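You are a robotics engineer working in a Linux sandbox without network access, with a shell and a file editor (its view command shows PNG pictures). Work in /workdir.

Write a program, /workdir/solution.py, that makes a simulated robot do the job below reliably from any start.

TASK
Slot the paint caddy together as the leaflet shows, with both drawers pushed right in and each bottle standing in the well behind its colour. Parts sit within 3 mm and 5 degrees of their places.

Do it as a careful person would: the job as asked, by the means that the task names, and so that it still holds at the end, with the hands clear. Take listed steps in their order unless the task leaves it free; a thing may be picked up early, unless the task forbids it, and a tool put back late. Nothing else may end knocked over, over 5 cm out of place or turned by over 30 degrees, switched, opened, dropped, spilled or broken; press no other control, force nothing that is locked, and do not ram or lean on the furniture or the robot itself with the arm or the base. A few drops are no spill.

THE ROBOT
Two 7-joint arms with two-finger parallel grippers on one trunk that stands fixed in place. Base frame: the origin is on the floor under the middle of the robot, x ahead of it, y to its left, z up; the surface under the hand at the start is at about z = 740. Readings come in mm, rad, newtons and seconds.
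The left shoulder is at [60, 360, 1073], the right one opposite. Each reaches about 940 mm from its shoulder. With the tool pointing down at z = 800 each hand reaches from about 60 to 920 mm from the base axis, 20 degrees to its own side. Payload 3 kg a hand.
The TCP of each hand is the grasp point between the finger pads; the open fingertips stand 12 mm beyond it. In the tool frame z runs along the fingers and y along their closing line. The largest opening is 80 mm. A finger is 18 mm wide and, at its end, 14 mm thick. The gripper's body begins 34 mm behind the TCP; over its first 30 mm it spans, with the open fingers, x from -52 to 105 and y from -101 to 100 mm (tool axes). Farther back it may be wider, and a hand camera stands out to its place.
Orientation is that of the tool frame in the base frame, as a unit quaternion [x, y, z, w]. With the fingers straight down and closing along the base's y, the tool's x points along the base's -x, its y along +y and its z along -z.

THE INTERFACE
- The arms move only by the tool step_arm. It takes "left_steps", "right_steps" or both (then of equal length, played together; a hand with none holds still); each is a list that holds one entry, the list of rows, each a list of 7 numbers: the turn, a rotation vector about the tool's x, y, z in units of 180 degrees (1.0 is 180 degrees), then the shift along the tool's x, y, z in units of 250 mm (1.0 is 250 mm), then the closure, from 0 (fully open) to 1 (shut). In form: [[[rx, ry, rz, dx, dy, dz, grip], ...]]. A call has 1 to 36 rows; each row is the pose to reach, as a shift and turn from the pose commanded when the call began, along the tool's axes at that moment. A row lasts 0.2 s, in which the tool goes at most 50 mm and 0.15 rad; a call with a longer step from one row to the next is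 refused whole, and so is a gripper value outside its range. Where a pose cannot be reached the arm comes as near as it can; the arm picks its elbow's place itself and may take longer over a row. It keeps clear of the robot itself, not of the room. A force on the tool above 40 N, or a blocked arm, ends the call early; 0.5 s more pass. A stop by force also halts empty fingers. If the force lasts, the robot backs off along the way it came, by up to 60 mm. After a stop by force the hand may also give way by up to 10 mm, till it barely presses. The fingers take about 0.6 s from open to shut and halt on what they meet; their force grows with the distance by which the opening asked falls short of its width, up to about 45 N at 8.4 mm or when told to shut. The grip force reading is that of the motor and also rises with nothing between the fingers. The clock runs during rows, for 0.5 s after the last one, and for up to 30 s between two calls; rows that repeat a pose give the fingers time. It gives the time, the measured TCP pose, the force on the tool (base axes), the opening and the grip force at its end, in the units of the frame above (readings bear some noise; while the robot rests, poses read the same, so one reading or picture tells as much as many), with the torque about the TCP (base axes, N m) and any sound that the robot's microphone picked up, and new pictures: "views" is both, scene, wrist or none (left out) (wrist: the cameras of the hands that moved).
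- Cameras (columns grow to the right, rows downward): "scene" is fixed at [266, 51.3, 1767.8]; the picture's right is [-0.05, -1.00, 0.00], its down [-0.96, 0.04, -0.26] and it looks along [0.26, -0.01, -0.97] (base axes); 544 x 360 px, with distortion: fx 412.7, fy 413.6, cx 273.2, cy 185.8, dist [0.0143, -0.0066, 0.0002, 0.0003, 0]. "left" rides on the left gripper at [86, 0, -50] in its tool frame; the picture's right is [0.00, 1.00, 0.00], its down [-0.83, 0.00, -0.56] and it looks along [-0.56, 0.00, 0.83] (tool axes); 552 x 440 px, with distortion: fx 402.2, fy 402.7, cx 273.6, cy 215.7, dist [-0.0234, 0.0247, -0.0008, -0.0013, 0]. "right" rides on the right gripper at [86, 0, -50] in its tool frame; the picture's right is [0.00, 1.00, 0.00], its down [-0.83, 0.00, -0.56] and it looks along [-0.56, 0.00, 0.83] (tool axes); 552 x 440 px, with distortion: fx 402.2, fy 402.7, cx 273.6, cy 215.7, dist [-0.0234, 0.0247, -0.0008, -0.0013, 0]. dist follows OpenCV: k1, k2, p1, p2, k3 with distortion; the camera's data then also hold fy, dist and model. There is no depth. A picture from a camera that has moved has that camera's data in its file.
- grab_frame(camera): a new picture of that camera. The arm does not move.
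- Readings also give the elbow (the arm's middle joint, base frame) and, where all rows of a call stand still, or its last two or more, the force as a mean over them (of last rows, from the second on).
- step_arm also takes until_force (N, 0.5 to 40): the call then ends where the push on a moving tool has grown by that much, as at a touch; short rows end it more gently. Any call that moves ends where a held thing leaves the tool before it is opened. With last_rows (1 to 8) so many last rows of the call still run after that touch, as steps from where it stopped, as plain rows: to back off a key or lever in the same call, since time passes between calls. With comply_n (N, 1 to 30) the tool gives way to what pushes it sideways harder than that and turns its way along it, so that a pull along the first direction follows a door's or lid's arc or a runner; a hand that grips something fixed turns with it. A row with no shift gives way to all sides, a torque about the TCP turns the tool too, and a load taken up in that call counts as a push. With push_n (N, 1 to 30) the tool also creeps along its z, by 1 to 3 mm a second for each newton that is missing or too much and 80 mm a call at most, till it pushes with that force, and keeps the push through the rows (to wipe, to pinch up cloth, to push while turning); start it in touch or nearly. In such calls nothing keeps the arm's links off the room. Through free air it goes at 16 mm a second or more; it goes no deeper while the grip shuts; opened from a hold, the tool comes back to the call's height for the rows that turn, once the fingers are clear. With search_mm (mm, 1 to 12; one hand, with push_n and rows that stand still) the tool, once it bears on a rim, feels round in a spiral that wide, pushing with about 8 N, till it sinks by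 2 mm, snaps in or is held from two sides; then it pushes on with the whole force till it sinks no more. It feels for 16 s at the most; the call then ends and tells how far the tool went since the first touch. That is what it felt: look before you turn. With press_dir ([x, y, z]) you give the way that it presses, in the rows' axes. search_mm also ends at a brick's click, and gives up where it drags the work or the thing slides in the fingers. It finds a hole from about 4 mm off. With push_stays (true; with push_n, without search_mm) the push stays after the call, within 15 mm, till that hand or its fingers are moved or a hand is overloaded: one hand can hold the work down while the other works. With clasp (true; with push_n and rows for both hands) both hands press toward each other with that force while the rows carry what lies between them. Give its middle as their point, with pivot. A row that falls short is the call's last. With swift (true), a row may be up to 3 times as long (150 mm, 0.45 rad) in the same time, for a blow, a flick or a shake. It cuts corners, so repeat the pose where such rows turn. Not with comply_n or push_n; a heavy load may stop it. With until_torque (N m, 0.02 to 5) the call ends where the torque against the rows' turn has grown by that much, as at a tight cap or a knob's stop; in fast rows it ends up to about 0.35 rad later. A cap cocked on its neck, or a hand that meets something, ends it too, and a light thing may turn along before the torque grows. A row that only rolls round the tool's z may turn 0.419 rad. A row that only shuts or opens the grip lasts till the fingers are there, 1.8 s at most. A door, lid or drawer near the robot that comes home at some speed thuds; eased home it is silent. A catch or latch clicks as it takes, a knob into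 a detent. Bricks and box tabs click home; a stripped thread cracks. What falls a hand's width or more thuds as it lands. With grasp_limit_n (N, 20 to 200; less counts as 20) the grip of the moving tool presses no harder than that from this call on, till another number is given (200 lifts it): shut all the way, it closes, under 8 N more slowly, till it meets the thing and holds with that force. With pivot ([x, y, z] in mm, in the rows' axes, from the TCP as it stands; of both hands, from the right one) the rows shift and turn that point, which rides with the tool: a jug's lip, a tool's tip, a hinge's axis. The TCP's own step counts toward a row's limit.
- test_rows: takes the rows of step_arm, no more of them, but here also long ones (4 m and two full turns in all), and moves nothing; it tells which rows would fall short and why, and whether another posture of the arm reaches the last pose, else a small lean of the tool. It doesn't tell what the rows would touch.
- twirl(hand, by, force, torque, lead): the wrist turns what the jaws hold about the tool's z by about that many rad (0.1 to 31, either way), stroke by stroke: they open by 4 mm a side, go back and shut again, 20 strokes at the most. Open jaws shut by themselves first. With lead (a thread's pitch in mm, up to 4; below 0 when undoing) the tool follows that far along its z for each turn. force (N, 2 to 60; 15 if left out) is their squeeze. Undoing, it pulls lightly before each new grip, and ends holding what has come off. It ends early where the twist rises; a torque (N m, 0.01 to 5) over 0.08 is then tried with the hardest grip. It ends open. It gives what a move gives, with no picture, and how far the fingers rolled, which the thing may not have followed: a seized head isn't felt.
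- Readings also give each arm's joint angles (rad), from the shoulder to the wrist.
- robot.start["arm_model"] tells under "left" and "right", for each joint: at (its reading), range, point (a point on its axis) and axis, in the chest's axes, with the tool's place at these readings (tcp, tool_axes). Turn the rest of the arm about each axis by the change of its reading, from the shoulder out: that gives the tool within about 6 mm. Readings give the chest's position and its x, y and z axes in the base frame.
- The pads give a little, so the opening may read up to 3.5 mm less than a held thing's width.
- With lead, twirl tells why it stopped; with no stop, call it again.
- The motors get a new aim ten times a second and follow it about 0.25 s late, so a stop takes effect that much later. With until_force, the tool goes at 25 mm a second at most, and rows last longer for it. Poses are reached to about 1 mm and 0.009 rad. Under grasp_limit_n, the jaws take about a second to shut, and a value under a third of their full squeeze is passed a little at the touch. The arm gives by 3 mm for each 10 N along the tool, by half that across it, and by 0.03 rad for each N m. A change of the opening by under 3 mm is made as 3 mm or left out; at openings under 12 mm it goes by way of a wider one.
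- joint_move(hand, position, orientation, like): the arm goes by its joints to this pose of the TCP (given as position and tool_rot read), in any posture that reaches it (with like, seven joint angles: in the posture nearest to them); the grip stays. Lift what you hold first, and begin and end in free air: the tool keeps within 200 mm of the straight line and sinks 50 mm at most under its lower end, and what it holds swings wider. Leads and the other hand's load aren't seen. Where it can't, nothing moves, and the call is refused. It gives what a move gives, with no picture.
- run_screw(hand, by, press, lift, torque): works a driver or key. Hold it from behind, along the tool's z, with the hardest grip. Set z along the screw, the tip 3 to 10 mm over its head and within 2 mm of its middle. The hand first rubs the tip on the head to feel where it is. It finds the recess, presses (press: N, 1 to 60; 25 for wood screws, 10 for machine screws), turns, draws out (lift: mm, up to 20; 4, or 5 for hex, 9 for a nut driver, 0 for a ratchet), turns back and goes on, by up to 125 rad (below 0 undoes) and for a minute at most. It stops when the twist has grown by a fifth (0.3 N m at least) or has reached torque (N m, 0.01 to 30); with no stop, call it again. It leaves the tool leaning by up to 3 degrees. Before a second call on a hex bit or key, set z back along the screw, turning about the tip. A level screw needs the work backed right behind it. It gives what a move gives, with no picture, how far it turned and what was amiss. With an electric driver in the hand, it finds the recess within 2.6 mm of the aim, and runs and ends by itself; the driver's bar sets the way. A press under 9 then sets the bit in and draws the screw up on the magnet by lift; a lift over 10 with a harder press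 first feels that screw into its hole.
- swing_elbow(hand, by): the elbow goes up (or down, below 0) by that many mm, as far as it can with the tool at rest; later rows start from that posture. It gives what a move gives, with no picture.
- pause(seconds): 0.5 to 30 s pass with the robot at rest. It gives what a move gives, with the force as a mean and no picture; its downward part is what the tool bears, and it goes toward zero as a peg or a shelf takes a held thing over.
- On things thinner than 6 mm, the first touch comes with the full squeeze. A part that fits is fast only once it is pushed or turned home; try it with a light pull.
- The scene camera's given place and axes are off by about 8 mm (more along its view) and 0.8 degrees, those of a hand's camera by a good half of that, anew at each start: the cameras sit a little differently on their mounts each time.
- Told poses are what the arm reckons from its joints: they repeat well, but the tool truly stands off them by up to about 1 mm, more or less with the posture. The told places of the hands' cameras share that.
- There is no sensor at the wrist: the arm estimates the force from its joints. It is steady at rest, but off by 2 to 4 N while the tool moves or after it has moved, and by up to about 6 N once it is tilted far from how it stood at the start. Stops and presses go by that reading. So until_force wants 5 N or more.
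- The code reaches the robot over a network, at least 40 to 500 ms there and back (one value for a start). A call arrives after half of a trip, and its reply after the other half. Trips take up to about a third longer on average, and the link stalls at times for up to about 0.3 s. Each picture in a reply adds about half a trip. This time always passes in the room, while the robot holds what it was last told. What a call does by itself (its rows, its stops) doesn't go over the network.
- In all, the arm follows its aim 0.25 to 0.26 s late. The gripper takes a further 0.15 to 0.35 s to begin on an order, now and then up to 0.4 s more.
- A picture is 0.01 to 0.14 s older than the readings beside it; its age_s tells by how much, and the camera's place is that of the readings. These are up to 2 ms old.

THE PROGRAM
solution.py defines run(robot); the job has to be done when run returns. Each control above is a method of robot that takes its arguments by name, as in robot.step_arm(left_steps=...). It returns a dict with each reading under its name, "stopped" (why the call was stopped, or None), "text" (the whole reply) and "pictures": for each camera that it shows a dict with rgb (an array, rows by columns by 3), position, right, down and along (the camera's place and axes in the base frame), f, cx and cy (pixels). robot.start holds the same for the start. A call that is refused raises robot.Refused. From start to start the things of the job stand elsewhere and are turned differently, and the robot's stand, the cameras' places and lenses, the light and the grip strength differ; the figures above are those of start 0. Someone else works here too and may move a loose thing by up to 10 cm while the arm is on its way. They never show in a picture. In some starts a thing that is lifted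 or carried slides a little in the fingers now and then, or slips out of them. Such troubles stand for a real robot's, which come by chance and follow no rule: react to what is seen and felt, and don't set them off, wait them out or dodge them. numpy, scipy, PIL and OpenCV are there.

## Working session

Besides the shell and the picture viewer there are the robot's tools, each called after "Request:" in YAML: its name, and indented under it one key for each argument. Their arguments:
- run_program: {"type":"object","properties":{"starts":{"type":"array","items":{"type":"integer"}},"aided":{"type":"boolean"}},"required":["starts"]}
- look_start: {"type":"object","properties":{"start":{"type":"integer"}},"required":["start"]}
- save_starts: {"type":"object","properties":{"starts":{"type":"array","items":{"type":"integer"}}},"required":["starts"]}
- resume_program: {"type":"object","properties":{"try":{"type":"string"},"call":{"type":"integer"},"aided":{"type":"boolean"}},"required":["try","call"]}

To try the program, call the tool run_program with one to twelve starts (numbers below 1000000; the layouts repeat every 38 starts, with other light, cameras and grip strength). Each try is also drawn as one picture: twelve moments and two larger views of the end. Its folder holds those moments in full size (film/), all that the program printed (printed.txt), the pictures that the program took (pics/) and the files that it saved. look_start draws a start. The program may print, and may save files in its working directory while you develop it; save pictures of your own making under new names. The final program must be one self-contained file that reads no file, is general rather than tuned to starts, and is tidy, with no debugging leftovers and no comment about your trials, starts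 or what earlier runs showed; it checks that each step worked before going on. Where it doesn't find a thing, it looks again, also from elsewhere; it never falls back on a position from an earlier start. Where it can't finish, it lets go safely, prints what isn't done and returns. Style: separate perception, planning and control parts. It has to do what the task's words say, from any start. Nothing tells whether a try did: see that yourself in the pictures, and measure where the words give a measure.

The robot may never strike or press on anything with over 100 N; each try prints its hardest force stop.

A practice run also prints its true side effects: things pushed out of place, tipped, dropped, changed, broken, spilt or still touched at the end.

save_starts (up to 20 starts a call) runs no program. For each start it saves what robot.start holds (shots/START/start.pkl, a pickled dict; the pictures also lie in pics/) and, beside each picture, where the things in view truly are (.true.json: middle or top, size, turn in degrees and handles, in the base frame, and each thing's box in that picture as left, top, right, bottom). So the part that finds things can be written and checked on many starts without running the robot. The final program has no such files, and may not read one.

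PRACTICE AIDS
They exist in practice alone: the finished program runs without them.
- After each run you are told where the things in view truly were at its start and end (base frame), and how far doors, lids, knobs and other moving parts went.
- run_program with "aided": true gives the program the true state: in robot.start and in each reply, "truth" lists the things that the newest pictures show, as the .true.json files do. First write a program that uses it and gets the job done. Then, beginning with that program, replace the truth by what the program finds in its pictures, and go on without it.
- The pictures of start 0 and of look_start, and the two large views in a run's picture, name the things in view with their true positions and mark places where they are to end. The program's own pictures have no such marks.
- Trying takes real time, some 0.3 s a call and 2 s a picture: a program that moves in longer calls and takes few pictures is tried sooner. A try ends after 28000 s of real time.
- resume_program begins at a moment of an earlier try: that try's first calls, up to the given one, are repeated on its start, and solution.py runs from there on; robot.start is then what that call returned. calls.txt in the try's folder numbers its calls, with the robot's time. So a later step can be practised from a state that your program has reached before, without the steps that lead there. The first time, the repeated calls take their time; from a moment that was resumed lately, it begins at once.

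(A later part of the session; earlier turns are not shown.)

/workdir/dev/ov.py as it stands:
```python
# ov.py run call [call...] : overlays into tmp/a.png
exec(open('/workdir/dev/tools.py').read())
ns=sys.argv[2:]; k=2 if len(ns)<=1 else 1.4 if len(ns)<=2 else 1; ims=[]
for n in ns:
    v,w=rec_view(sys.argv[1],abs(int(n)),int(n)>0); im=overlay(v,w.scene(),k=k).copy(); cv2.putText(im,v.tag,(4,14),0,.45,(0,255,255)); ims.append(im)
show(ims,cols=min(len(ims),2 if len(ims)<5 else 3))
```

Request:
run_program:
  starts: [4,2,6,11,12,13,15,16]
  aided: true

```text
start 4: the program ran to its end; ended at 518 s after 273 calls; force stops 0; side effects: none; picture: runs/021_start4/film.png
truly, at the start (base frame, mm): slotted caddy base middle [539.0, 87.0, 748.0], turned 10.0 degrees; short upright panel middle [516.0, 244.0, 778.0], turned -86.0 degrees; short upright panel middle [558.0, 247.0, 778.0], turned -86.0 degrees; short upright panel middle [600.0, 250.0, 778.0], turned -86.0 degrees; long back panel middle [642.0, 253.0, 778.0], turned -86.0 degrees; caddy top middle [723.0, -49.0, 751.0], turned 146.0 degrees; small caddy drawer middle [565.0, -71.0, 761.0], turned -94.0 degrees; small caddy drawer middle [535.0, -175.0, 761.0], turned 82.0 degrees; sealed red wash middle [405.0, -14.0, 779.0], turned -165.0 degrees; sealed green wash middle [733.0, 125.0, 779.0], turned -13.0 degrees; sealed blue wash middle [739.0, 226.0, 779.0], turned -129.0 degrees; panel holder middle [579.0, 249.0, 748.0], turned -86.0 degrees; pink mould half middle [580.0, 560.0, 749.0], turned -97.0 degrees; clamp bar middle [680.0, 525.0, 745.0], turned -87.0 degrees
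truly, at the end (base frame, mm): slotted caddy base middle [425.0, 102.0, 748.0], turned -90.0 degrees; short upright panel middle [422.0, 36.0, 778.0], turned 180.0 degrees; short upright panel middle [422.0, 168.0, 778.0], turned 0.0 degrees; long back panel middle [459.0, 102.0, 778.0], turned -90.0 degrees; caddy top middle [426.0, 102.0, 811.0], turned -90.0 degrees; small caddy drawer middle [422.0, 135.0, 777.0], turned -90.0 degrees; small caddy drawer middle [422.0, 69.0, 777.0], turned -89.0 degrees; sealed red wash middle [423.0, 141.0, 848.0], turned -165.0 degrees; sealed green wash middle [422.0, 101.0, 848.0], turned -102.0 degrees; sealed blue wash middle [422.0, 64.0, 848.0], turned -115.0 degrees; model barrel middle [475.0, -565.0, 752.0], turned -90.0 degrees; figurine middle [565.0, -555.0, 753.0], turned -75.0 degrees; pink mould half middle [580.0, 560.0, 749.0], turned -97.0 degrees; brown box left front ear middle [464.0, -665.0, 741.0], turned to -0.0 degrees (shut 90.0, open 0.0); brown box left side middle [551.0, -664.0, 741.0], turned to -0.0 degrees (shut 90.0, open 0.0); model altar middle [655.0, -560.0, 750.0], turned -99.0 degrees
truly, parts that move: brown box left side turns from 90 (shut) to 0 (open) degrees: -0 at the start, -0 to -0 on the way, -0 at the end; brown box left front ear turns from 90 (shut) to 0 (open) degrees: -0 at the start, -0 to -0 on the way, -0 at the end
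second drawer: the drawer has slipped out of the fingers
The caddy is put together.

start 2: the program ran to its end; ended at 452 s after 260 calls; force stops 0; side effects: none; picture: runs/021_start2/film.png
truly, at the start (base frame, mm): slotted caddy base middle [622.0, -8.0, 748.0], turned -94.0 degrees; short upright panel middle [558.0, 254.0, 778.0], turned -101.0 degrees; short upright panel middle [599.0, 246.0, 778.0], turned -101.0 degrees; short upright panel middle [640.0, 238.0, 778.0], turned -101.0 degrees; long back panel middle [681.0, 229.0, 778.0], turned -101.0 degrees; caddy top middle [831.0, -189.0, 751.0], turned -43.0 degrees; small caddy drawer middle [664.0, -152.0, 761.0], turned -80.0 degrees; small caddy drawer middle [612.0, -252.0, 761.0], turned -94.0 degrees; sealed red wash middle [874.0, 111.0, 779.0], turned 15.0 degrees; sealed green wash middle [761.0, 73.0, 779.0], turned 126.0 degrees; sealed blue wash middle [772.0, -11.0, 779.0], turned -40.0 degrees; panel holder middle [620.0, 242.0, 748.0], turned -101.0 degrees; pink mould half middle [680.0, 510.0, 749.0], turned -97.0 degrees; clamp bar middle [780.0, 475.0, 745.0], turned -87.0 degrees
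truly, at the end (base frame, mm): slotted caddy base middle [626.0, -9.0, 748.0], turned -94.0 degrees; short upright panel middle [623.0, -8.0, 778.0], turned -3.0 degrees; short upright panel middle [627.0, 57.0, 778.0], turned -4.0 degrees; short upright panel middle [618.0, -74.0, 778.0], turned -3.0 degrees; long back panel middle [660.0, -11.0, 778.0], turned -94.0 degrees; caddy top middle [627.0, -9.0, 812.0], turned -94.0 degrees; small caddy drawer middle [621.0, -42.0, 777.0], turned -94.0 degrees; small caddy drawer middle [625.0, 24.0, 777.0], turned -94.0 degrees; sealed red wash middle [626.0, 29.0, 848.0], turned -68.0 degrees; sealed green wash middle [623.0, -9.0, 848.0], turned -10.0 degrees; sealed blue wash middle [621.0, -47.0, 848.0], turned 77.0 degrees; model barrel middle [575.0, -615.0, 752.0], turned -90.0 degrees; pink mould half middle [680.0, 510.0, 749.0], turned -97.0 degrees; figurine middle [665.0, -605.0, 753.0], turned -75.0 degrees; brown box left front ear middle [564.0, -715.0, 741.0], turned to -0.0 degrees (shut 90.0, open 0.0)
truly, parts that move: brown box left front ear turns from 90 (shut) to 0 (open) degrees: -0 at the start, -0 to -0 on the way, -0 at the end; brown box left side turns from 90 (shut) to 0 (open) degrees: -0 at the start, -0 to -0 on the way, -0 at the end; brown box left back ear turns from 90 (shut) to 0 (open) degrees: 0 at the start, 0 to 0 on the way, 0 at the end
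The caddy is put together.

start 6: the program ran to its end; ended at 549 s after 293 calls; force stops 0; side effects: none; picture: runs/021_start6/film.png
truly, at the start (base frame, mm): slotted caddy base middle [802.0, -62.0, 748.0], turned -179.0 degrees; short upright panel middle [705.0, 165.0, 778.0], turned -111.0 degrees; short upright panel middle [744.0, 150.0, 778.0], turned -111.0 degrees; short upright panel middle [784.0, 135.0, 778.0], turned -111.0 degrees; long back panel middle [823.0, 120.0, 778.0], turned -111.0 degrees; caddy top middle [880.0, -257.0, 751.0], turned -91.0 degrees; small caddy drawer middle [705.0, -202.0, 761.0], turned -90.0 degrees; small caddy drawer middle [750.0, -344.0, 761.0], turned 4.0 degrees; sealed red wash middle [663.0, -288.0, 779.0], turned 77.0 degrees; sealed green wash middle [902.0, 105.0, 779.0], turned -125.0 degrees; sealed blue wash middle [616.0, -119.0, 779.0], turned -163.0 degrees; panel holder middle [764.0, 143.0, 748.0], turned -111.0 degrees; pink mould half middle [730.0, 410.0, 749.0], turned -97.0 degrees; clamp bar middle [830.0, 375.0, 745.0], turned -87.0 degrees
truly, at the end (base frame, mm): slotted caddy base middle [585.0, -4.0, 748.0], turned -121.0 degrees; short upright panel middle [548.0, -58.0, 778.0], turned -31.0 degrees; long back panel middle [614.0, -21.0, 778.0], turned 59.0 degrees; caddy top middle [586.0, -4.0, 812.0], turned -121.0 degrees; sealed red wash middle [602.0, 32.0, 848.0], turned 144.0 degrees; sealed green wash middle [583.0, -2.0, 848.0], turned 127.0 degrees; sealed blue wash middle [563.0, -34.0, 848.0], turned 33.0 degrees
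The caddy is put together.

start 11: the program ran to its end; ended at 598 s after 266 calls; force stops 0; side effects: none; picture: runs/021_start11/film.png
truly, at the start (base frame, mm): slotted caddy base middle [731.0, -90.0, 748.0], turned -92.0 degrees; short upright panel middle [576.0, 145.0, 778.0], turned -85.0 degrees; short upright panel middle [618.0, 149.0, 778.0], turned -85.0 degrees; short upright panel middle [659.0, 153.0, 778.0], turned -85.0 degrees; long back panel middle [701.0, 157.0, 778.0], turned -85.0 degrees; caddy top middle [571.0, -47.0, 751.0], turned 58.0 degrees; small caddy drawer middle [611.0, -236.0, 761.0], turned -4.0 degrees; small caddy drawer middle [749.0, -367.0, 761.0], turned -82.0 degrees; sealed red wash middle [787.0, -249.0, 779.0], turned 22.0 degrees; sealed green wash middle [809.0, -65.0, 779.0], turned -80.0 degrees; sealed blue wash middle [819.0, -296.0, 779.0], turned 159.0 degrees; panel holder middle [638.0, 151.0, 748.0], turned -85.0 degrees; pink mould half middle [680.0, 410.0, 749.0], turned -97.0 degrees; clamp bar middle [780.0, 375.0, 745.0], turned -87.0 degrees
truly, at the end (base frame, mm): slotted caddy base middle [644.0, -82.0, 748.0], turned -103.0 degrees; short upright panel middle [655.0, -17.0, 778.0], turned -13.0 degrees; short upright panel middle [626.0, -145.0, 778.0], turned -12.0 degrees; long back panel middle [677.0, -89.0, 778.0], turned -103.0 degrees; caddy top middle [645.0, -82.0, 812.0], turned -103.0 degrees; small caddy drawer middle [648.0, -49.0, 777.0], turned -103.0 degrees; sealed red wash middle [650.0, -43.0, 849.0], turned 97.0 degrees; sealed green wash middle [641.0, -80.0, 849.0], turned 147.0 degrees; sealed blue wash middle [632.0, -118.0,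 849.0], turned 176.0 degrees; model barrel middle [575.0, -715.0, 752.0], turned -90.0 degrees
The caddy is put together.

start 12: the program ran to its end; ended at 493 s after 290 calls; force stops 0; side effects: none; picture: runs/021_start12/film.png
truly, at the start (base frame, mm): slotted caddy base middle [709.0, -35.0, 748.0], turned -125.0 degrees; short upright panel middle [588.0, 193.0, 778.0], turned -91.0 degrees; short upright panel middle [630.0, 192.0, 778.0], turned -91.0 degrees; short upright panel middle [672.0, 191.0, 778.0], turned -91.0 degrees; long back panel middle [714.0, 190.0, 778.0], turned -91.0 degrees; caddy top middle [757.0, -300.0, 751.0], turned 84.0 degrees; small caddy drawer middle [657.0, -173.0, 761.0], turned 89.0 degrees; small caddy drawer middle [476.0, -287.0, 761.0], turned -108.0 degrees; sealed red wash middle [451.0, -13.0, 779.0], turned 91.0 degrees; sealed green wash middle [811.0, 249.0, 779.0], turned 56.0 degrees; sealed blue wash middle [656.0, 84.0, 779.0], turned -87.0 degrees; pink mould half middle [580.0, 460.0, 749.0], turned -97.0 degrees; clamp bar middle [680.0, 425.0, 745.0], turned -87.0 degrees; panel holder middle [651.0, 192.0, 748.0], turned -91.0 degrees; sealed casting stone tub middle [950.0, 305.0, 813.0], turned -98.0 degrees; brass thumb nut middle [739.0, 605.0, 747.0], turned 90.0 degrees
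truly, at the end (base frame, mm): slotted caddy base middle [665.0, -40.0, 748.0], turned -92.0 degrees; short upright panel middle [661.0, -40.0, 778.0], turned -1.0 degrees; short upright panel middle [663.0, 26.0, 778.0], turned -2.0 degrees; short upright panel middle [659.0, -106.0, 778.0], turned -1.0 degrees; caddy top middle [666.0, -40.0, 812.0], turned -92.0 degrees; small caddy drawer middle [661.0, -73.0, 777.0], turned -92.0 degrees; small caddy drawer middle [663.0, -7.0, 777.0], turned -92.0 degrees; sealed red wash middle [663.0, -3.0, 848.0], turned -8.0 degrees; sealed green wash middle [661.0, -39.0, 848.0], turned -35.0 degrees; sealed blue wash middle [660.0, -79.0, 848.0], turned -86.0 degrees; model barrel middle [475.0, -665.0, 752.0], turned -90.0 degrees; figurine middle [565.0, -655.0, 753.0], turned -75.0 degrees; clamp bar middle [680.0, 425.0, 745.0], turned -87.0 degrees; brown box left front ear middle [464.0, -765.0, 741.0], turned to -0.0 degrees (shut 90.0, open 0.0)
truly, parts that move: brown box left front ear turns from 90 (shut) to 0 (open) degrees: -0 at the start, -0 to -0 on the way, -0 at the end
green bottle: the green bottle has slipped out of the fingers
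The caddy is put together.

start 13: the program ran to its end; ended at 570 s after 289 calls; force stops 0; side effects: none; picture: runs/021_start13/film.png
truly, at the start (base frame, mm): slotted caddy base middle [687.0, 65.0, 748.0], turned -167.0 degrees; short upright panel middle [651.0, 281.0, 778.0], turned -106.0 degrees; short upright panel middle [691.0, 269.0, 778.0], turned -106.0 degrees; short upright panel middle [732.0, 258.0, 778.0], turned -106.0 degrees; long back panel middle [772.0, 246.0, 778.0], turned -106.0 degrees; caddy top middle [756.0, -121.0, 751.0], turned -84.0 degrees; small caddy drawer middle [620.0, -104.0, 761.0], turned 18.0 degrees; small caddy drawer middle [526.0, -240.0, 761.0], turned 37.0 degrees; sealed red wash middle [474.0, 20.0, 779.0], turned -99.0 degrees; sealed green wash middle [570.0, 118.0, 779.0], turned -77.0 degrees; sealed blue wash middle [521.0, -67.0, 779.0], turned 47.0 degrees; panel holder middle [711.0, 264.0, 748.0], turned -106.0 degrees; pink mould half middle [580.0, 510.0, 749.0], turned -97.0 degrees; clamp bar middle [680.0, 475.0, 745.0], turned -87.0 degrees; paint caddy leaflet middle [924.0, 33.0, 873.0], turned -89.0 degrees
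truly, at the end (base frame, mm): slotted caddy base middle [524.0, 139.0, 748.0], turned -105.0 degrees; short upright panel middle [521.0, 140.0, 778.0], turned -15.0 degrees; short upright panel middle [538.0, 204.0, 778.0], turned -15.0 degrees; short upright panel middle [504.0, 77.0, 778.0], turned 165.0 degrees; long back panel middle [557.0, 131.0, 778.0], turned 75.0 degrees; caddy top middle [525.0, 139.0, 812.0], turned -105.0 degrees; small caddy drawer middle [530.0, 172.0, 777.0], turned -105.0 degrees; small caddy drawer middle [513.0, 109.0, 777.0], turned -105.0 degrees; sealed red wash middle [531.0, 177.0, 849.0], turned -128.0 degrees; sealed green wash middle [521.0, 140.0, 849.0], turned 177.0 degrees; sealed blue wash middle [511.0, 103.0, 849.0], turned -60.0 degrees; model barrel middle [475.0, -615.0, 752.0], turned -90.0 degrees; pink mould half middle [580.0, 510.0, 749.0], turned -97.0 degrees; figurine middle [565.0, -605.0, 753.0], turned -75.0 degrees; brown box left front ear middle [464.0, -715.0, 741.0], turned to -0.0 degrees (shut 90.0, open 0.0); model altar middle [655.0, -610.0, 750.0], turned -99.0 degrees
truly, parts that move: brown box left front ear turns from 90 (shut) to 0 (open) degrees: -0 at the start, -0 to -0 on the way, -0 at the end
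The caddy is put together.

start 15: the program ran to its end; ended at 453 s after 273 calls; force stops 0; side effects: none; picture: runs/021_start15/film.png
truly, at the start (base frame, mm): slotted caddy base middle [809.0, 132.0, 748.0], turned -61.0 degrees; short upright panel middle [685.0, 317.0, 778.0], turned -88.0 degrees; short upright panel middle [727.0, 318.0, 778.0], turned -88.0 degrees; short upright panel middle [769.0, 319.0, 778.0], turned -88.0 degrees; long back panel middle [811.0, 321.0, 778.0], turned -88.0 degrees; caddy top middle [912.0, -239.0, 751.0], turned -47.0 degrees; small caddy drawer middle [719.0, -68.0, 761.0], turned 171.0 degrees; small caddy drawer middle [607.0, -186.0, 761.0], turned -78.0 degrees; sealed red wash middle [797.0, -113.0, 779.0], turned 153.0 degrees; sealed green wash middle [670.0, 31.0, 779.0], turned 140.0 degrees; sealed blue wash middle [847.0, -1.0, 779.0], turned -25.0 degrees; panel holder middle [748.0, 319.0, 748.0], turned -88.0 degrees; pink mould half middle [680.0, 560.0, 749.0], turned -97.0 degrees; clamp bar middle [780.0, 525.0, 745.0], turned -87.0 degrees
truly, at the end (base frame, mm): slotted caddy base middle [627.0, 141.0, 748.0], turned -73.0 degrees; short upright panel middle [604.0, 203.0, 778.0], turned 17.0 degrees; short upright panel middle [643.0, 77.0, 778.0], turned 17.0 degrees; long back panel middle [659.0, 151.0, 778.0], turned -73.0 degrees; caddy top middle [628.0, 142.0, 812.0], turned -73.0 degrees; small caddy drawer middle [615.0, 172.0, 777.0], turned -73.0 degrees; small caddy drawer middle [634.0, 109.0, 777.0], turned -73.0 degrees; sealed red wash middle [613.0, 177.0, 849.0], turned -96.0 degrees; sealed green wash middle [624.0, 140.0, 848.0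], turned 167.0 degrees; sealed blue wash middle [635.0, 103.0, 848.0], turned -72.0 degrees; model barrel middle [575.0, -565.0, 752.0], turned -90.0 degrees; brown box left front ear middle [564.0, -665.0, 741.0], turned to -0.0 degrees (shut 90.0, open 0.0); figurine middle [665.0, -555.0, 753.0], turned -75.0 degrees; pink mould half middle [680.0, 560.0, 749.0], turned -97.0 degrees
truly, parts that move: brown box left front ear turns from 90 (shut) to 0 (open) degrees: -0 at the start, -0 to -0 on the way, -0 at the end
The caddy is put together.

start 16: the program ran to its end; ended at 678 s after 351 calls; force stops 0; side effects: none; picture: runs/021_start16/film.png
truly, at the start (base frame, mm): slotted caddy base middle [667.0, -29.0, 748.0], turned 16.0 degrees; short upright panel middle [584.0, 208.0, 778.0], turned -75.0 degrees; short upright panel middle [625.0, 219.0, 778.0], turned -75.0 degrees; short upright panel middle [666.0, 230.0, 778.0], turned -75.0 degrees; long back panel middle [706.0, 240.0, 778.0], turned -75.0 degrees; caddy top middle [816.0, -339.0, 751.0], turned -35.0 degrees; small caddy drawer middle [581.0, -157.0, 761.0], turned 86.0 degrees; small caddy drawer middle [571.0, -313.0, 761.0], turned -110.0 degrees; sealed red wash middle [780.0, -145.0, 779.0], turned -26.0 degrees; sealed green wash middle [792.0, -28.0, 779.0], turned 140.0 degrees; sealed blue wash middle [724.0, -148.0, 779.0], turned -175.0 degrees; panel holder middle [645.0, 224.0, 748.0], turned -75.0 degrees; pink mould half middle [580.0, 460.0, 749.0], turned -97.0 degrees; clamp bar middle [680.0, 425.0, 745.0], turned -87.0 degrees
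truly, at the end (base frame, mm): slotted caddy base middle [677.0, 23.0, 748.0], turned -64.0 degrees; short upright panel middle [645.0, 81.0, 778.0], turned 26.0 degrees; caddy top middle [677.0, 24.0, 812.0], turned -64.0 degrees; small caddy drawer middle [688.0, -8.0, 777.0], turned -64.0 degrees; small caddy drawer middle [659.0, 51.0, 777.0], turned -64.0 degrees; sealed red wash middle [780.0, -145.0, 779.0], turned -26.0 degrees; sealed blue wash middle [724.0, -148.0, 779.0], turned -175.0 degrees; pink mould half middle [580.0, 460.0, 749.0], turned -97.0 degrees; model barrel middle [475.0, -665.0, 752.0], turned -90.0 degrees; figurine middle [565.0, -655.0, 753.0], turned -75.0 degrees; mould clamp base middle [625.0, 640.0, 774.0], turned -90.0 degrees; clamp bar middle [680.0, 425.0, 745.0], turned -87.0 degrees; brown box left front ear middle [464.0, -765.0, 741.0], turned to -0.0 degrees (shut 90.0, open 0.0)
truly, parts that move: brown box left front ear turns from 90 (shut) to 0 (open) degrees: -0 at the start, -0 to -0 on the way, -0 at the end
solution.py:2377: RuntimeWarning: invalid value encountered in arccos
  log('PICK', thing.name, '%.1f' % plan.cost, *[f'{L.arm.name[0]} w{L.grasp.width} lean {np.degrees(np.arccos(-(L.source @ L.grasp.pose)[2, 2])):.0f}>{np.degrees(np.arccos(-(L.goal @ L.grasp.pose)[2, 2])):.0f} tcp {L.grasp.pose[:3, 3].round()}' for L in plan.legs()]); return _pk0(s, thing, plan)
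top: the top has slipped out of the fingers
second drawer: the drawer has slipped out of the fingers
second drawer: the drawer is not right in
second drawer: the drawer is not right in
second drawer: the drawer is not right in
second drawer: the drawer is not right in
second drawer: the drawer is not right in
second drawer: the drawer is not right in
second drawer: the drawer is not right in
Not done: second drawer, blue bottle, green bottle, red bottle, last check
```

```bash
cd /workdir; grep -n "second\|FRONT\|SETBACK\|=====\|SPACE\|PICK" runs/021_start16/log.txt | grep -v "= push" | sed -n 14,40p | cut -c1-170
```

```text
132: 110  184.2 PICK top 3.6 r w36 lean 30>30 tcp [-45.  -4.  25.]
151: 127  216.7 PICK top 0.5 r w36 lean 0>nan tcp [19. -4. 22.]
160: 135  228.4 SETBACK fetch>pick>lift>move the top has slipped out of the fingers
161: 135  228.4 ===== recover
171: 143  245.6 ===== fit_part
173: 143  245.6 PICK top 0.6 r w36 lean 0>nan tcp [19. -4. 22.]
192: 160  276.8 ===== fit_drawer
194: 160  276.8 PICK drawer 0.0 r w58 lean 15>15 tcp [  0. -21.  36.]
227: 191  330.9 FRONT -37.25
228: 191  330.9 ===== fit_drawer
230: 191  330.9 ===== park
231: 191  330.9 PICK drawer 0.7 r w58 lean 0>0 tcp [ 0.  0. 40.]
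249: 207  354.9 PICK drawer 0.0 r w58 lean 15>15 tcp [  0. -21.  36.]
259: 216  373.5 SETBACK hover>travel>go>move the drawer has slipped out of the fingers
260: 216  373.5 ===== recover
269: 224  389.8 SPACE drawer fallen [ 651.14 -127.14  768.5 ] tilt 89.0
270: 224  389.8 ===== park
271: 224  389.8 PICK drawer 5.0 r w66.0 lean 16>53 tcp [-27.   0.  21.] l w58 lean 52>0 tcp [ 0.  0. 40.]
299: 250  443.0 ===== fit_drawer
301: 250  443.0 PICK drawer 0.0 r w58 lean 15>15 tcp [  0. -21.  36.]
337: 284  507.6 FRONT None
338: 284  507.6 SETBACK attempt>fit_drawer>check_drawer the drawer is not right in
339: 284  507.6 ===== recover
341: 284  507.6 ===== fit_drawer
354: 295  535.6 FRONT None
355: 295  535.6 SETBACK attempt>fit_drawer>check_drawer the drawer is not right in
356: 295  535.6 ===== recover
```

```bash
cd /workdir && python dev/ov.py 021_start16 222 223 224 284; sed -n 269,300p runs/021_start16/log.txt | cut -c1-190; python - <<'E'
import pickle
r=pickle.load(open('/workdir/runs/021_start16/rec.pkl','rb'))
for n,t in r['truth']:
    if n in (213,215,222,224,228,240,250,258,284):
        print(n,[(x['centre'],x['yaw'],x['tilt']) for x in t if 'drawer' in x['name']])
E
```

```text
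 224  389.8 SPACE drawer fallen [ 651.14 -127.14  768.5 ] tilt 89.0
 224  389.8 ===== park
 224  389.8 PICK drawer 5.0 r w66.0 lean 16>53 tcp [-27.   0.  21.] l w58 lean 52>0 tcp [ 0.  0. 40.]
 225  401.1 r grip>travel>go>move 20 [651.3, -106.5, 859.3] F [0, 0, -1] w 79.9 
 226  401.1 r LOOK park>pick>grip>expect panel holder:0.9/0.0 base:0.9/0.2 drawer:0.3/0.4 green bottle:0.2/0.0 blue bottle:0.3/0.0  cpu0.2
 227  402.4 r park>pick>grip>move 2 [651.4, -106.4, 844.2] F [-1, 0, -1] w 79.9 
 228  405.6 r park>pick>grip>feel 13 [651.3, -106.8, 795.7] F [0, 0, 0] w 79.9 
 229  405.6 r LOOK take_stock>park>pick>grip drawer:0.1/0.2  cpu0.0
 230  407.6 r pick>grip>close_on>set_opening 2 [651.3, -106.8, 795.7] F [0, 0, 0] w 65.9 
 231  408.7 r take_stock>park>pick>move 3 [651.4, -106.5, 807.8] F [0, 1, -4] w 65.9 
 232  410.5 r park>pick>lift>move 6 [651.1, -106.7, 912.1] F [-1, 0, -3] w 65.9 
 233  412.9 r hand_over>travel>go>move 9 [500.3, -15.9, 1005.0] F [2, -1, -3] w 65.9 
 234  412.9 r LOOK take_stock>park>pick>hand_over HELD drawer d=[1.81 0.15 0.21] r=[ 0.11  3.8  -0.06] sup=[ 0.91 53.  ]  cpu0.3
 235  414.9 l park>pick>hand_over>set_opening 2 [399.8, 479.5, 1080.3] F [0, 0, 1] w 75.8 
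 236  417.2 l pick>hand_over>go>move 9 [499.7, 149.1, 1080.0] F [-2, 2, -2] w 75.8 
 237  419.0 l park>pick>hand_over>move 6 [500.3, 53.2, 1015.8] F [0, 1, -1] w 75.8 
 238  422.0 l park>pick>hand_over>feel 12 [499.9, 15.7, 991.1] F [-1, 0, -1] w 75.8 
 239  423.9 l pick>hand_over>close_on>set_opening 2 [500.0, 16.0, 991.0] F [-1, 0, -1] w 57.7 
 240  425.2 r park>pick>hand_over>set_opening 2 [500.1, -15.5, 1004.9] F [3, -1, -3] w 79.5 
 241  427.4 r park>pick>hand_over>move 8 [499.4, -142.8, 1102.4] F [1, 0, -2] w 79.5 
 242  431.8 r hand_over>withdraw>go>move 19 [399.5, -479.2, 1080.7] F [0, 2, -2] w 79.5 
 243  431.8 l LOOK take_stock>park>pick>hand_over HELD drawer d=[ 0.99 -0.36 -0.69] r=[ 0.6   0.1  -0.07] sup=[  0.73 124.  ]  cpu0.3
 244  435.0 l set_down>travel>go>move 11 [400.2, -174.7, 884.2] F [0, 0, 1] w 57.7 
 245  435.0 l LOOK take_stock>park>put_down>set_down base:0.3/0.1 HELD drawer d=[ 0.3  -0.09 -0.15] r=[-0.02 -0.2   0.09] sup=[ 0.63 79.  ]  cpu0.5
 246  438.4 l park>put_down>set_down>move 11 [401.2, -175.1, 793.2] F [0, -1, 0] w 57.7 
 247  440.3 l park>put_down>set_down>feel 5 [401.6, -175.3, 779.5] F [1, 2, 1] w 57.7 stopped in row 5the force on the tool changed by as much
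 248  441.5 l put_down>set_down>let_go>set_opening 2 [401.6, -175.3, 779.5] F [1, 2, 0] w 75.5 
 249  443.0 l put_down>set_down>lift>move 5 [401.1, -174.4, 857.9] F [1, -1, 0] w 75.5 
 250  443.0 l LOOK park>put_down>set_down>expect drawer:0.3/0.2  cpu0.1
 250  443.0 ===== push
 250  443.0 ===== fit_drawer
 250  443.0 ===== push
213 [([626.0, -273.0, 761.0], 30.0, 0), ([649.0, 53.0, 777.0], -76.0, 0)]
215 [([626.0, -274.0, 883.0], 30.0, 0), ([649.0, 53.0, 777.0], -76.0, 0)]
222 [([651.0, -106.0, 769.0], 161.0, 90), ([649.0, 53.0, 777.0], -76.0, 0)]
224 [([651.0, -106.0, 769.0], 161.0, 90), ([649.0, 53.0, 777.0], -76.0, 0)]
228 [([651.0, -106.0, 769.0], 161.0, 90), ([649.0, 53.0, 777.0], -76.0, 0)]
240 [([499.0, 1.0, 981.0], 89.0, 123), ([649.0, 53.0, 777.0], -76.0, 0)]
250 [([401.0, -175.0, 761.0], 90.0, 180), ([649.0, 53.0, 777.0], -76.0, 0)]
258 [([400.0, -175.0, 761.0], 91.0, 180), ([649.0, 53.0, 777.0], -76.0, 0)]
284 [([667.0, -11.0, 777.0], -75.0, 180), ([650.0, 52.0, 777.0], -75.0, 0)]Traceback (most recent call last):
  File "/workdir/dev/ov.py", line 5, in <module>
    v,w=rec_view(sys.argv[1],abs(int(n)),int(n)>0); im=overlay(v,w.scene(),k=k).copy(); cv2.putText(im,v.tag,(4,14),0,.45,(0,255,255)); ims.append(im)
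        ~~~~~~~~^^^^^^^^^^^^^^^^^^^^^^^^^^^^^^^^^^
  File "<string>", line 91, in rec_view
IndexError: list index out of range
```

View /workdir/tmp/a.png

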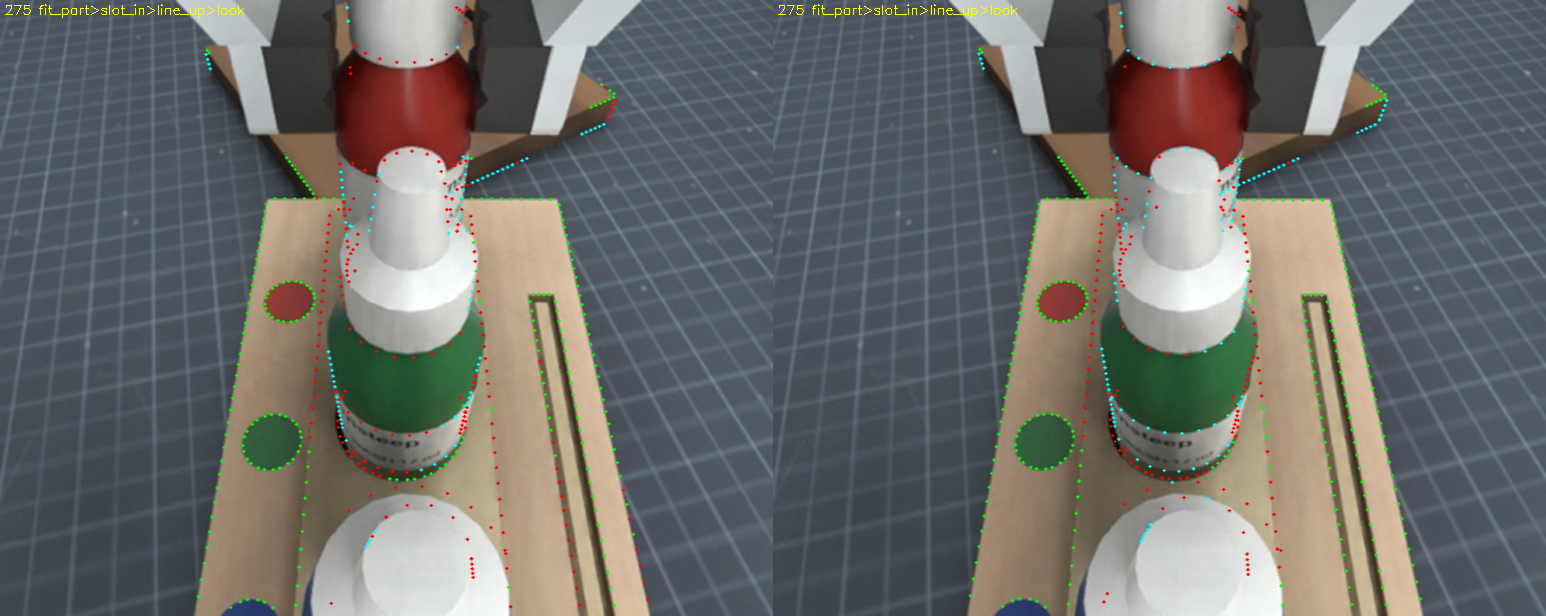

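```bash
cd /workdir && grep -E "^ 2(1[6-9]|2[0-4]) " runs/021_start16/log.txt | grep LOOK | cut -c1-150; python dev/ov.py 021_start16 219 222 224 226 243 250; sed -n 1,105p src/d_detect.py
```

```text
 220  380.2 r LOOK take_stock>find_missing>look_round>view_point panel holder:0.3/0.2 base:2.0/0.7 red bottle:0.5/0.0 green bottle:0.6/0.0 blue bottle
 222  384.0 r LOOK take_stock>find_missing>look_round>view_point base:1.0/0.2 red bottle:0.8/0.0 green bottle:0.8/0.0 blue bottle:0.7/0.0 missing ['dr
 224  389.8 r LOOK take_stock>find_missing>look_round>view_point base:0.8/0.1 red bottle:0.5/0.0 green bottle:0.5/0.0 blue bottle:0.3/0.0 missing ['dr
COLOURS = ("red", "green", "blue")
SEARCH_CELL = 1.5
SEARCH_DIRECTIONS = 16
SPACE_CELL = 4.0
RANDOM = np.random.default_rng(0)


def rim_maps(view, low, shape, z):
    """For each direction, how much each cell of a level plane looks like the rim of a lit, pale face."""
    key = (tuple(low), shape, z)
    if key not in view.memo:
        rows, columns = np.mgrid[:shape[0], :shape[1]] * SEARCH_CELL
        pixels = view.project(np.dstack([low[0] + rows, low[1] + columns, np.full(shape, z)]))
        blur = 0.4 * SEARCH_CELL * view.focal[0] / max(view.eye[2] - z, 60)
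        image = np.log(view.sample(cv2.GaussianBlur(view.rgb[..., 0], (0, 0), blur), pixels) + 8)
        pale = cv2.dilate(view.sample(view.mask("pale"), pixels), np.ones((3, 3))) * view.in_frame(pixels)
        slope = np.dstack([cv2.Sobel(image, cv2.CV_32F, *order) for order in ((0, 1), (1, 0))]) / 8
        strength = np.clip(np.linalg.norm(slope, axis=2) / 0.08, 0, 1) * pale
        angles = np.arange(SEARCH_DIRECTIONS) * 2 * np.pi / SEARCH_DIRECTIONS
        agree = np.maximum(unit(slope) @ np.array([np.cos(angles), np.sin(angles)]), 0) ** 4
        view.memo[key] = [np.ascontiguousarray(cv2.dilate(np.float32(strength * agree[..., k]), np.ones((3, 3)))[::2, ::2])
                          for k in range(SEARCH_DIRECTIONS)]
    return view.memo[key]


def rim_template(thing):
    """Points on the rims that a thing and its seated parts show from above, and the way into each face."""
    eye = 1e6 * Z
    members = [(member.shape, shift(z=TABLE) @ inv(thing.pose) @ member.pose) for member in thing.family()]
    rims = []
    for shape, pose in members:
        points, _, inward = shape.edges(carry(inv(pose), eye), pose[2, :3])
        rims.append(np.c_[carry(pose, points), inward @ pose[:3, :3].T][inward.any(1)])
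    rims = np.vstack(rims)
    for shape, pose in members:
        above = carry(inv(pose), rims[:, :3] + 0.3 * rims[:, 3:] + 0.1 * Z)
        rims = rims[~rays_blocked(above, carry(inv(pose), eye), shape.hiding)]
    return rims[np.linspace(0, len(rims) - 1, min(len(rims), 90)).astype(int)]


def propose_by_rims(view, thing, centre, span, count=4):
    """Likely poses of a thing that stands on the table within span of the centre, the best first."""
    rims = rim_template(thing)
    radius = np.linalg.norm(rims[:, :2], axis=1).max()
    step, border = 2 * SEARCH_CELL, 42
    size = 2 * int(span / step) + 1
    low = np.round(centre[:2]) - (size // 2 + border) * step
    maps = [rim_maps(view, low, (2 * (size + 2 * border),) * 2, round(z)) for z in rims[:, 2]]
    best, best_yaw = np.zeros((2, size, size), np.float32)
    for yaw in np.linspace(0, 2 * np.pi, int(1.3 * radius) + 10, endpoint=False):
        spin = turn(Z * yaw)
        cells = np.round(carry(spin, rims[:, :3])[:, :2] / step).astype(int) + border
        directions = np.round((np.arctan2(rims[:, 4], rims[:, 3]) + yaw) * SEARCH_DIRECTIONS / (2 * np.pi)).astype(int)
        total = np.zeros((size, size), np.float32)
        for level, (row, column), direction in zip(maps, cells, directions):
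            total += level[direction % SEARCH_DIRECTIONS][row:row + size, column:column + size]
        best_yaw[total > best] = yaw
        best = np.maximum(best, total)
    peaks = np.argwhere((best == ndimage.maximum_filter(best, 9)) & (best > 0.4 * len(rims)))
    peaks = sorted(peaks, key=lambda cell: -best[tuple(cell)])[:count]
    return [flat_pose(*(low + (cell + border) * step), best_yaw[tuple(cell)] + flip) for cell in peaks for flip in (0, np.pi)]


def bottle_match(view, colour, pose, offsets):
    """How well the picture's colours fit a bottle at this pose, shifted by each of the offsets."""
    eye = carry(inv(pose), view.eye)
    toward = unit(eye * (1, 1, 0))
    across = np.cross(Z, toward)
    own, white = view.mask(colour), view.mask("white")
    bands = [(own, ((12, 6, 0), (12, 12, 0), (12, 38, 0), (12, 43, 0), (10.5, 49, 0.5))),
             (white, ((9, 57, 0), (9, 61, 0), (7, 65.5, 1.3), (4.3, 72, 0.1), (1.5, 78, 9))),
             (np.maximum(own, white), ((12, 20, 0), (12, 30, 0)))]
    scores = []
    for image, rings in bands:
        spokes = [np.cos(a) * toward + np.sin(a) * across for a in (-0.8, 0, 0.8)]
        points = np.array([r * spoke + z * Z for r, z, _ in rings for spoke in spokes])
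        normals = unit([spoke + slope * Z for _, _, slope in rings for spoke in spokes])
        weights = np.maximum((normals * unit(eye - points)).sum(1), 0.01)
        pixels = view.project(carry(pose, points) + offsets[:, None])
        scores.append((view.sample(image, pixels) * view.in_frame(pixels, 0)) @ weights / weights.sum())
    beside = np.array([side * 16 * across + z * Z for side in (-1, 1) for z in (6, 25, 42)])
    outside = 1 - view.sample(own, view.project(carry(pose, beside) + offsets[:, None])).mean(1)
    return np.sqrt(scores[0] * scores[1]) * (0.7 + 0.3 * scores[2]) * outside


def propose_bottles(view, thing, centre, span, count=3):
    """Likely poses of a standing bottle, from the patches of its colour."""
    _, _, stats, middles = cv2.connectedComponentsWithStats(view.mask(thing.colour).astype(np.uint8))
    grid = np.array([(x, y, 0) for x in range(-36, 37, 3) for y in range(-36, 37, 3)], float)
    found = []
    for pixel in middles[1:][stats[1:, cv2.CC_STAT_AREA] > 20]:
        pose = flat_pose(*view.on_level(pixel, TABLE + 30)[:2], 0)
        if np.abs(pose[:2, 3] - centre[:2]).max() < span + 30:
            scores = bottle_match(view, thing.colour, pose, grid)
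            found.append((scores.max(), shift(*grid[scores > scores.max() - 0.01].mean(0)) @ pose))
    return [pose for score, pose in sorted(found, key=lambda f: -f[0])[:count] if score > 0.5]


def patch(view, image, thing, points, scene):
    """The mean of a picture at those of a thing's points that are in sight, or None."""
    points = carry(thing.pose, points)
    seen = view.sees(points, scene)
    return view.sample(image, view.project(points[seen])[None])[0].mean(0) if seen.sum() >= 2 else None

Traceback (most recent call last):
  File "/workdir/dev/ov.py", line 5, in <module>
    v,w=rec_view(sys.argv[1],abs(int(n)),int(n)>0); im=overlay(v,w.scene(),k=k).copy(); cv2.putText(im,v.tag,(4,14),0,.45,(0,255,255)); ims.append(im)
        ~~~~~~~~^^^^^^^^^^^^^^^^^^^^^^^^^^^^^^^^^^
  File "<string>", line 91, in rec_view
IndexError: list index out of range
```

View /workdir/tmp/a.png

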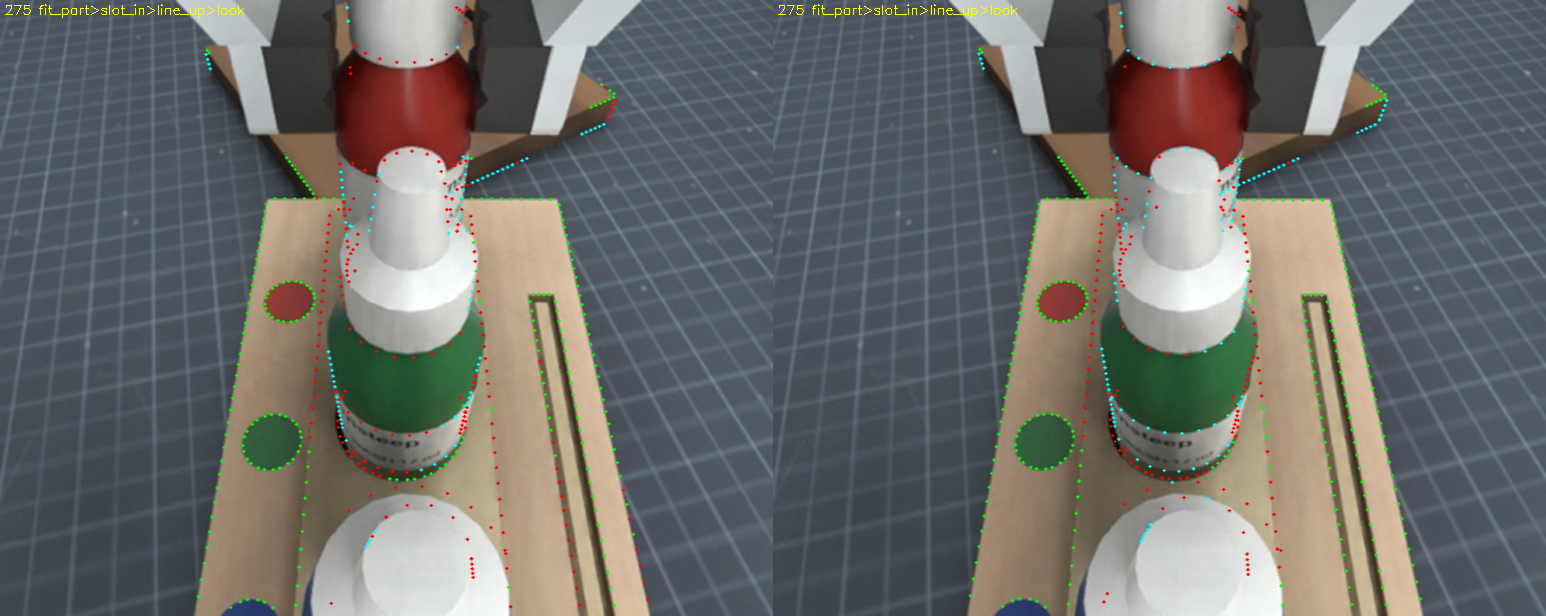

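```bash
cd /workdir && rm tmp/a.png; python dev/ov.py 021_start16 220 222 224 226 243 250; sed -n 122,281p src/d_detect.py
```

```text
def looks_right(view, thing, scene):
    """Colour tests that tell a part from those with a like outline, and its front from its back."""
    def tint(points):
        return patch(view, view.tint, thing, np.array(points, float), scene)

    kind = thing.shape.kind
    if kind == "bottle":
        return bottle_match(view, thing.colour, thing.pose, np.zeros((1, 3)))[0] > 0.6
    if kind == "drawer" and thing.upright:
        front, back = (tint([(x, y, 42) for x in (-24, -20, -16, 16, 20, 24)]) for y in (-31.5, 31.5))
        return front is not None and back is not None and (back - front) @ (1, -1, 0) > 0.04
    if kind == "base" and not thing.children:
        slot, board = (tint([(x, y, BASE_HEIGHT) for y in (-12, -4, 4)]) for x in (0, 12))
        return slot is not None and board is not None and board[2] - slot[2] > 0.3
    return True


def family_support(view, thing, scene):
    shares, counts = np.array([support(view, member, scene) for member in thing.family()]).T
    return shares @ counts / max(counts.sum(), 1), counts.sum()


def overlaps(thing, others):
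    """Whether a thing is where another one is already known to be."""
    for other in others:
        near = carry(inv(other.pose) @ thing.pose, thing.shape.boxes[0].mean(0))
        low, high = other.shape.corners.min(0), other.shape.corners.max(0)
        if other.root() is not thing and ((near > low - 1) & (near < high + 1)).all():
            return True
    return False


def detect(view, thing, others, centre, span):
    """Search a view for a thing that stands on the table. It gets the pose found, or keeps its own."""
    before, scene = thing.pose, others + thing.family()
    best = (0.0, before)
    for pose in (propose_bottles if thing.shape is BOTTLE else propose_by_rims)(view, thing, centre, span):
        thing.pose = pose
        fit([view], [thing], scene, [ON_TABLE if view.mount.error.any() else ROUGHLY_ON_TABLE], (4, 2.5, 1.5, 0.8))
        share, count = family_support(view, thing, scene)
        enough = count >= (20 if thing.shape is BOTTLE else 0.6 * len(rim_template(thing)))
        if enough and share > best[0] and not overlaps(thing, others) and looks_right(view, thing, scene):
            best = (share, thing.pose)
    found = best[0] > (0.5 if thing.shape is BOTTLE else 0.7)
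    thing.pose = best[1] if found else before
    return found


def silhouette(view, things):
    image = np.zeros(view.rgb.shape[:2], np.uint8)
    for thing in things:
        for points in carry(thing.pose, thing.shape.corners).reshape(-1, 8, 3):
            cv2.fillConvexPoly(image, cv2.convexHull(view.project(points).round().astype(np.int32)), 1)
    return cv2.dilate(image, np.ones((5, 5)))


def evidence(views, colour, grid, others, room):
    """For each point of a grid in space, how much the views speak for something unknown of this colour there."""
    total = np.zeros(grid.shape[:-1])
    for view in views:
        pixels, ground = view.project(grid), view.eye + (grid - view.eye) * (TABLE - view.eye[2]) / (grid - view.eye)[..., 2:]
        known = silhouette(view, [other for other in others if other.shape is not HOLDER and colour == "birch"])
        explained = (view.sample(known, pixels) > 0) | (room(ground) < 4)
        seen = np.array([view.sees(points.reshape(-1, 3), others) for points in grid]).reshape(total.shape)
        total += seen * np.where(view.sample(view.mask(colour), pixels) > 0.5, np.where(explained, 0.2, 1), -2)
    for other in others:
        local = carry(inv(other.pose), grid)
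        for low, high in other.shape.boxes:
            total[((local > low + 2) & (local < high - 2)).all(-1)] = -2
    return np.where(room(grid) < 4, np.minimum(total, 0), total)


def propose_in_space(views, thing, others, centre, room, count=12):
    """Likely poses, in any attitude, of a thing near the centre: those that best fill its colour in all views."""
    low = np.r_[centre[:2] - 160, TABLE - SPACE_CELL]
    grid = low + SPACE_CELL * np.moveaxis(np.indices((81, 81, 38)), 0, -1)
    others = [other for other in others if np.linalg.norm(other.pose[:2, 3] - centre[:2]) < 330]
    field = evidence(views, thing.colour or "birch", grid, others, room)
    if thing.shape is BOTTLE:
        layers = [(field, np.array([(*p, z) for p in circle(7, sides=4) for z in (3, 11, 39, 45)])),
                  (evidence(views, "white", grid, others, room), np.outer((25, 57, 63, 73), Z))]
    else:
        layers = [(field, thing.shape.filling()), (-0.6 * np.maximum(field, 0), thing.shape.girdle())]
    middle = (thing.shape.corners.min(0) + thing.shape.corners.max(0)) / 2

    def scores(places, attitudes):
        total = -0.02 * places[:, 2]
        for values, points in layers:
            cells = ((points - middle) @ attitudes.as_matrix().swapaxes(1, 2) + places[:, None] - low) / SPACE_CELL
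            total += ndimage.map_coordinates(values, cells.reshape(-1, 3).T, order=1, cval=-4).reshape(len(places), -1).mean(1)
        return total

    likely = ndimage.gaussian_filter(np.maximum(field, 0) ** 2, 2).ravel().argsort()[-2500:]
    places, attitudes = np.tile(grid.reshape(-1, 3)[likely], (16, 1)), Rotation.random(16 * len(likely), RANDOM)
    for spread in np.geomspace(1, 0.1, 30):
        # At first the best of all guesses are kept, and then the best of each one's variations.
        merits = scores(places, attitudes)
        best = merits.argsort()[-150:] if spread == 1 else merits.reshape(150, -1).argmax(1) + 12 * np.arange(150)
        steps = spread * RANDOM.normal(size=(150 * 12, 6)) * (np.arange(150 * 12) % 12 > 0)[:, None]
        places = places[best.repeat(12)] + 5 * steps[:, :3]
        attitudes = Rotation.from_rotvec(0.2 * steps[:, 3:]) * attitudes[best.repeat(12)]
    poses = []
    for k in 12 * np.argsort(-merits[best]):
        pose = make_pose(places[k], attitudes[k].as_matrix()) @ shift(*-middle)
        if len(poses) < count and all(thing.shape.mismatch(pose, other) > 5 for other in poses):
            poses.append(pose)
    return poses


def detect_in_space(views, thing, others, centre, room):
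    """Search several views for a thing that may have fallen anyhow. It gets the pose found, or keeps its own."""
    before, scene = thing.pose, others + [thing]
    best = (0.0, before)
    flips = spins(2 if thing.shape in (TOP, DRAWER) else 1)
    for pose, flip in itertools.product([before, *propose_in_space(views, thing, others, centre, room)], flips):
        thing.pose = pose @ flip
        fit(views, [thing], scene, [ANYHOW], (5, 3, 2, 1.2, 0.8))
        shares, counts = np.array([support(view, thing, scene) for view in views]).T
        share = shares @ counts / (counts.sum() + 15)
        if share > best[0] and not overlaps(thing, others) and any(looks_right(view, thing, scene) for view in views):
            best = (share, thing.pose)
    found = best[0] > (0.5 if thing.shape is BOTTLE else 0.62)
    thing.pose = best[1] if found else before
    return found


def likeliest_spot(views, thing, others, room):
    """Where on the table the views show the most of a thing's colour that nothing known explains."""
    grid = (FLOOR_PLAN + 12 * Z)[:, :, None]
    field = ndimage.gaussian_filter(np.maximum(evidence(views, thing.colour or "birch", grid, others, room), 0), 3)
    return FLOOR_PLAN.reshape(-1, 3)[field.argmax()]


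def leaflet_pose(x, y, yaw):
    return flat_pose(x, y, yaw) @ turn(-X * LEAFLET_LEAN)


def detect_leaflet(views, leaflet):
    """Find the lower edge of the leaflet: the long straight border where the mat gives way to white card."""
    xs, ys = np.arange(600, 1150, 3.0), np.arange(-420, 421, 3.0)
    ground = np.dstack([*np.meshgrid(xs, ys, indexing="ij"), np.full((len(xs), len(ys)), TABLE)])
    border = np.zeros(ground.shape[:2], np.float32)
    for view in views:
        before, behind = view.project(ground - 4 * X), view.project(ground + 4 * X)
        edge = view.sample(view.mask("mat"), before) * view.sample(view.mask("white"), behind)
        border = np.maximum(border, edge * view.in_frame(behind))
    best = (0.0, None)
    for slope in np.linspace(-0.2, 0.2, 41):
        sheared = np.array([np.roll(border[:, k], -round(slope * y / 3)) for k, y in enumerate(ys)]).T
        scores = ndimage.uniform_filter(sheared, (2, 140), mode="constant")
        row, column = np.unravel_index(scores.argmax(), scores.shape)
        if scores[row, column] > best[0]:
            best = (scores[row, column], leaflet_pose(xs[row] + slope * ys[column], ys[column], -np.pi / 2 - slope))
    if best[0] > 0.35:
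        leaflet.pose = best[1]
    return best[0] > 0.35
```

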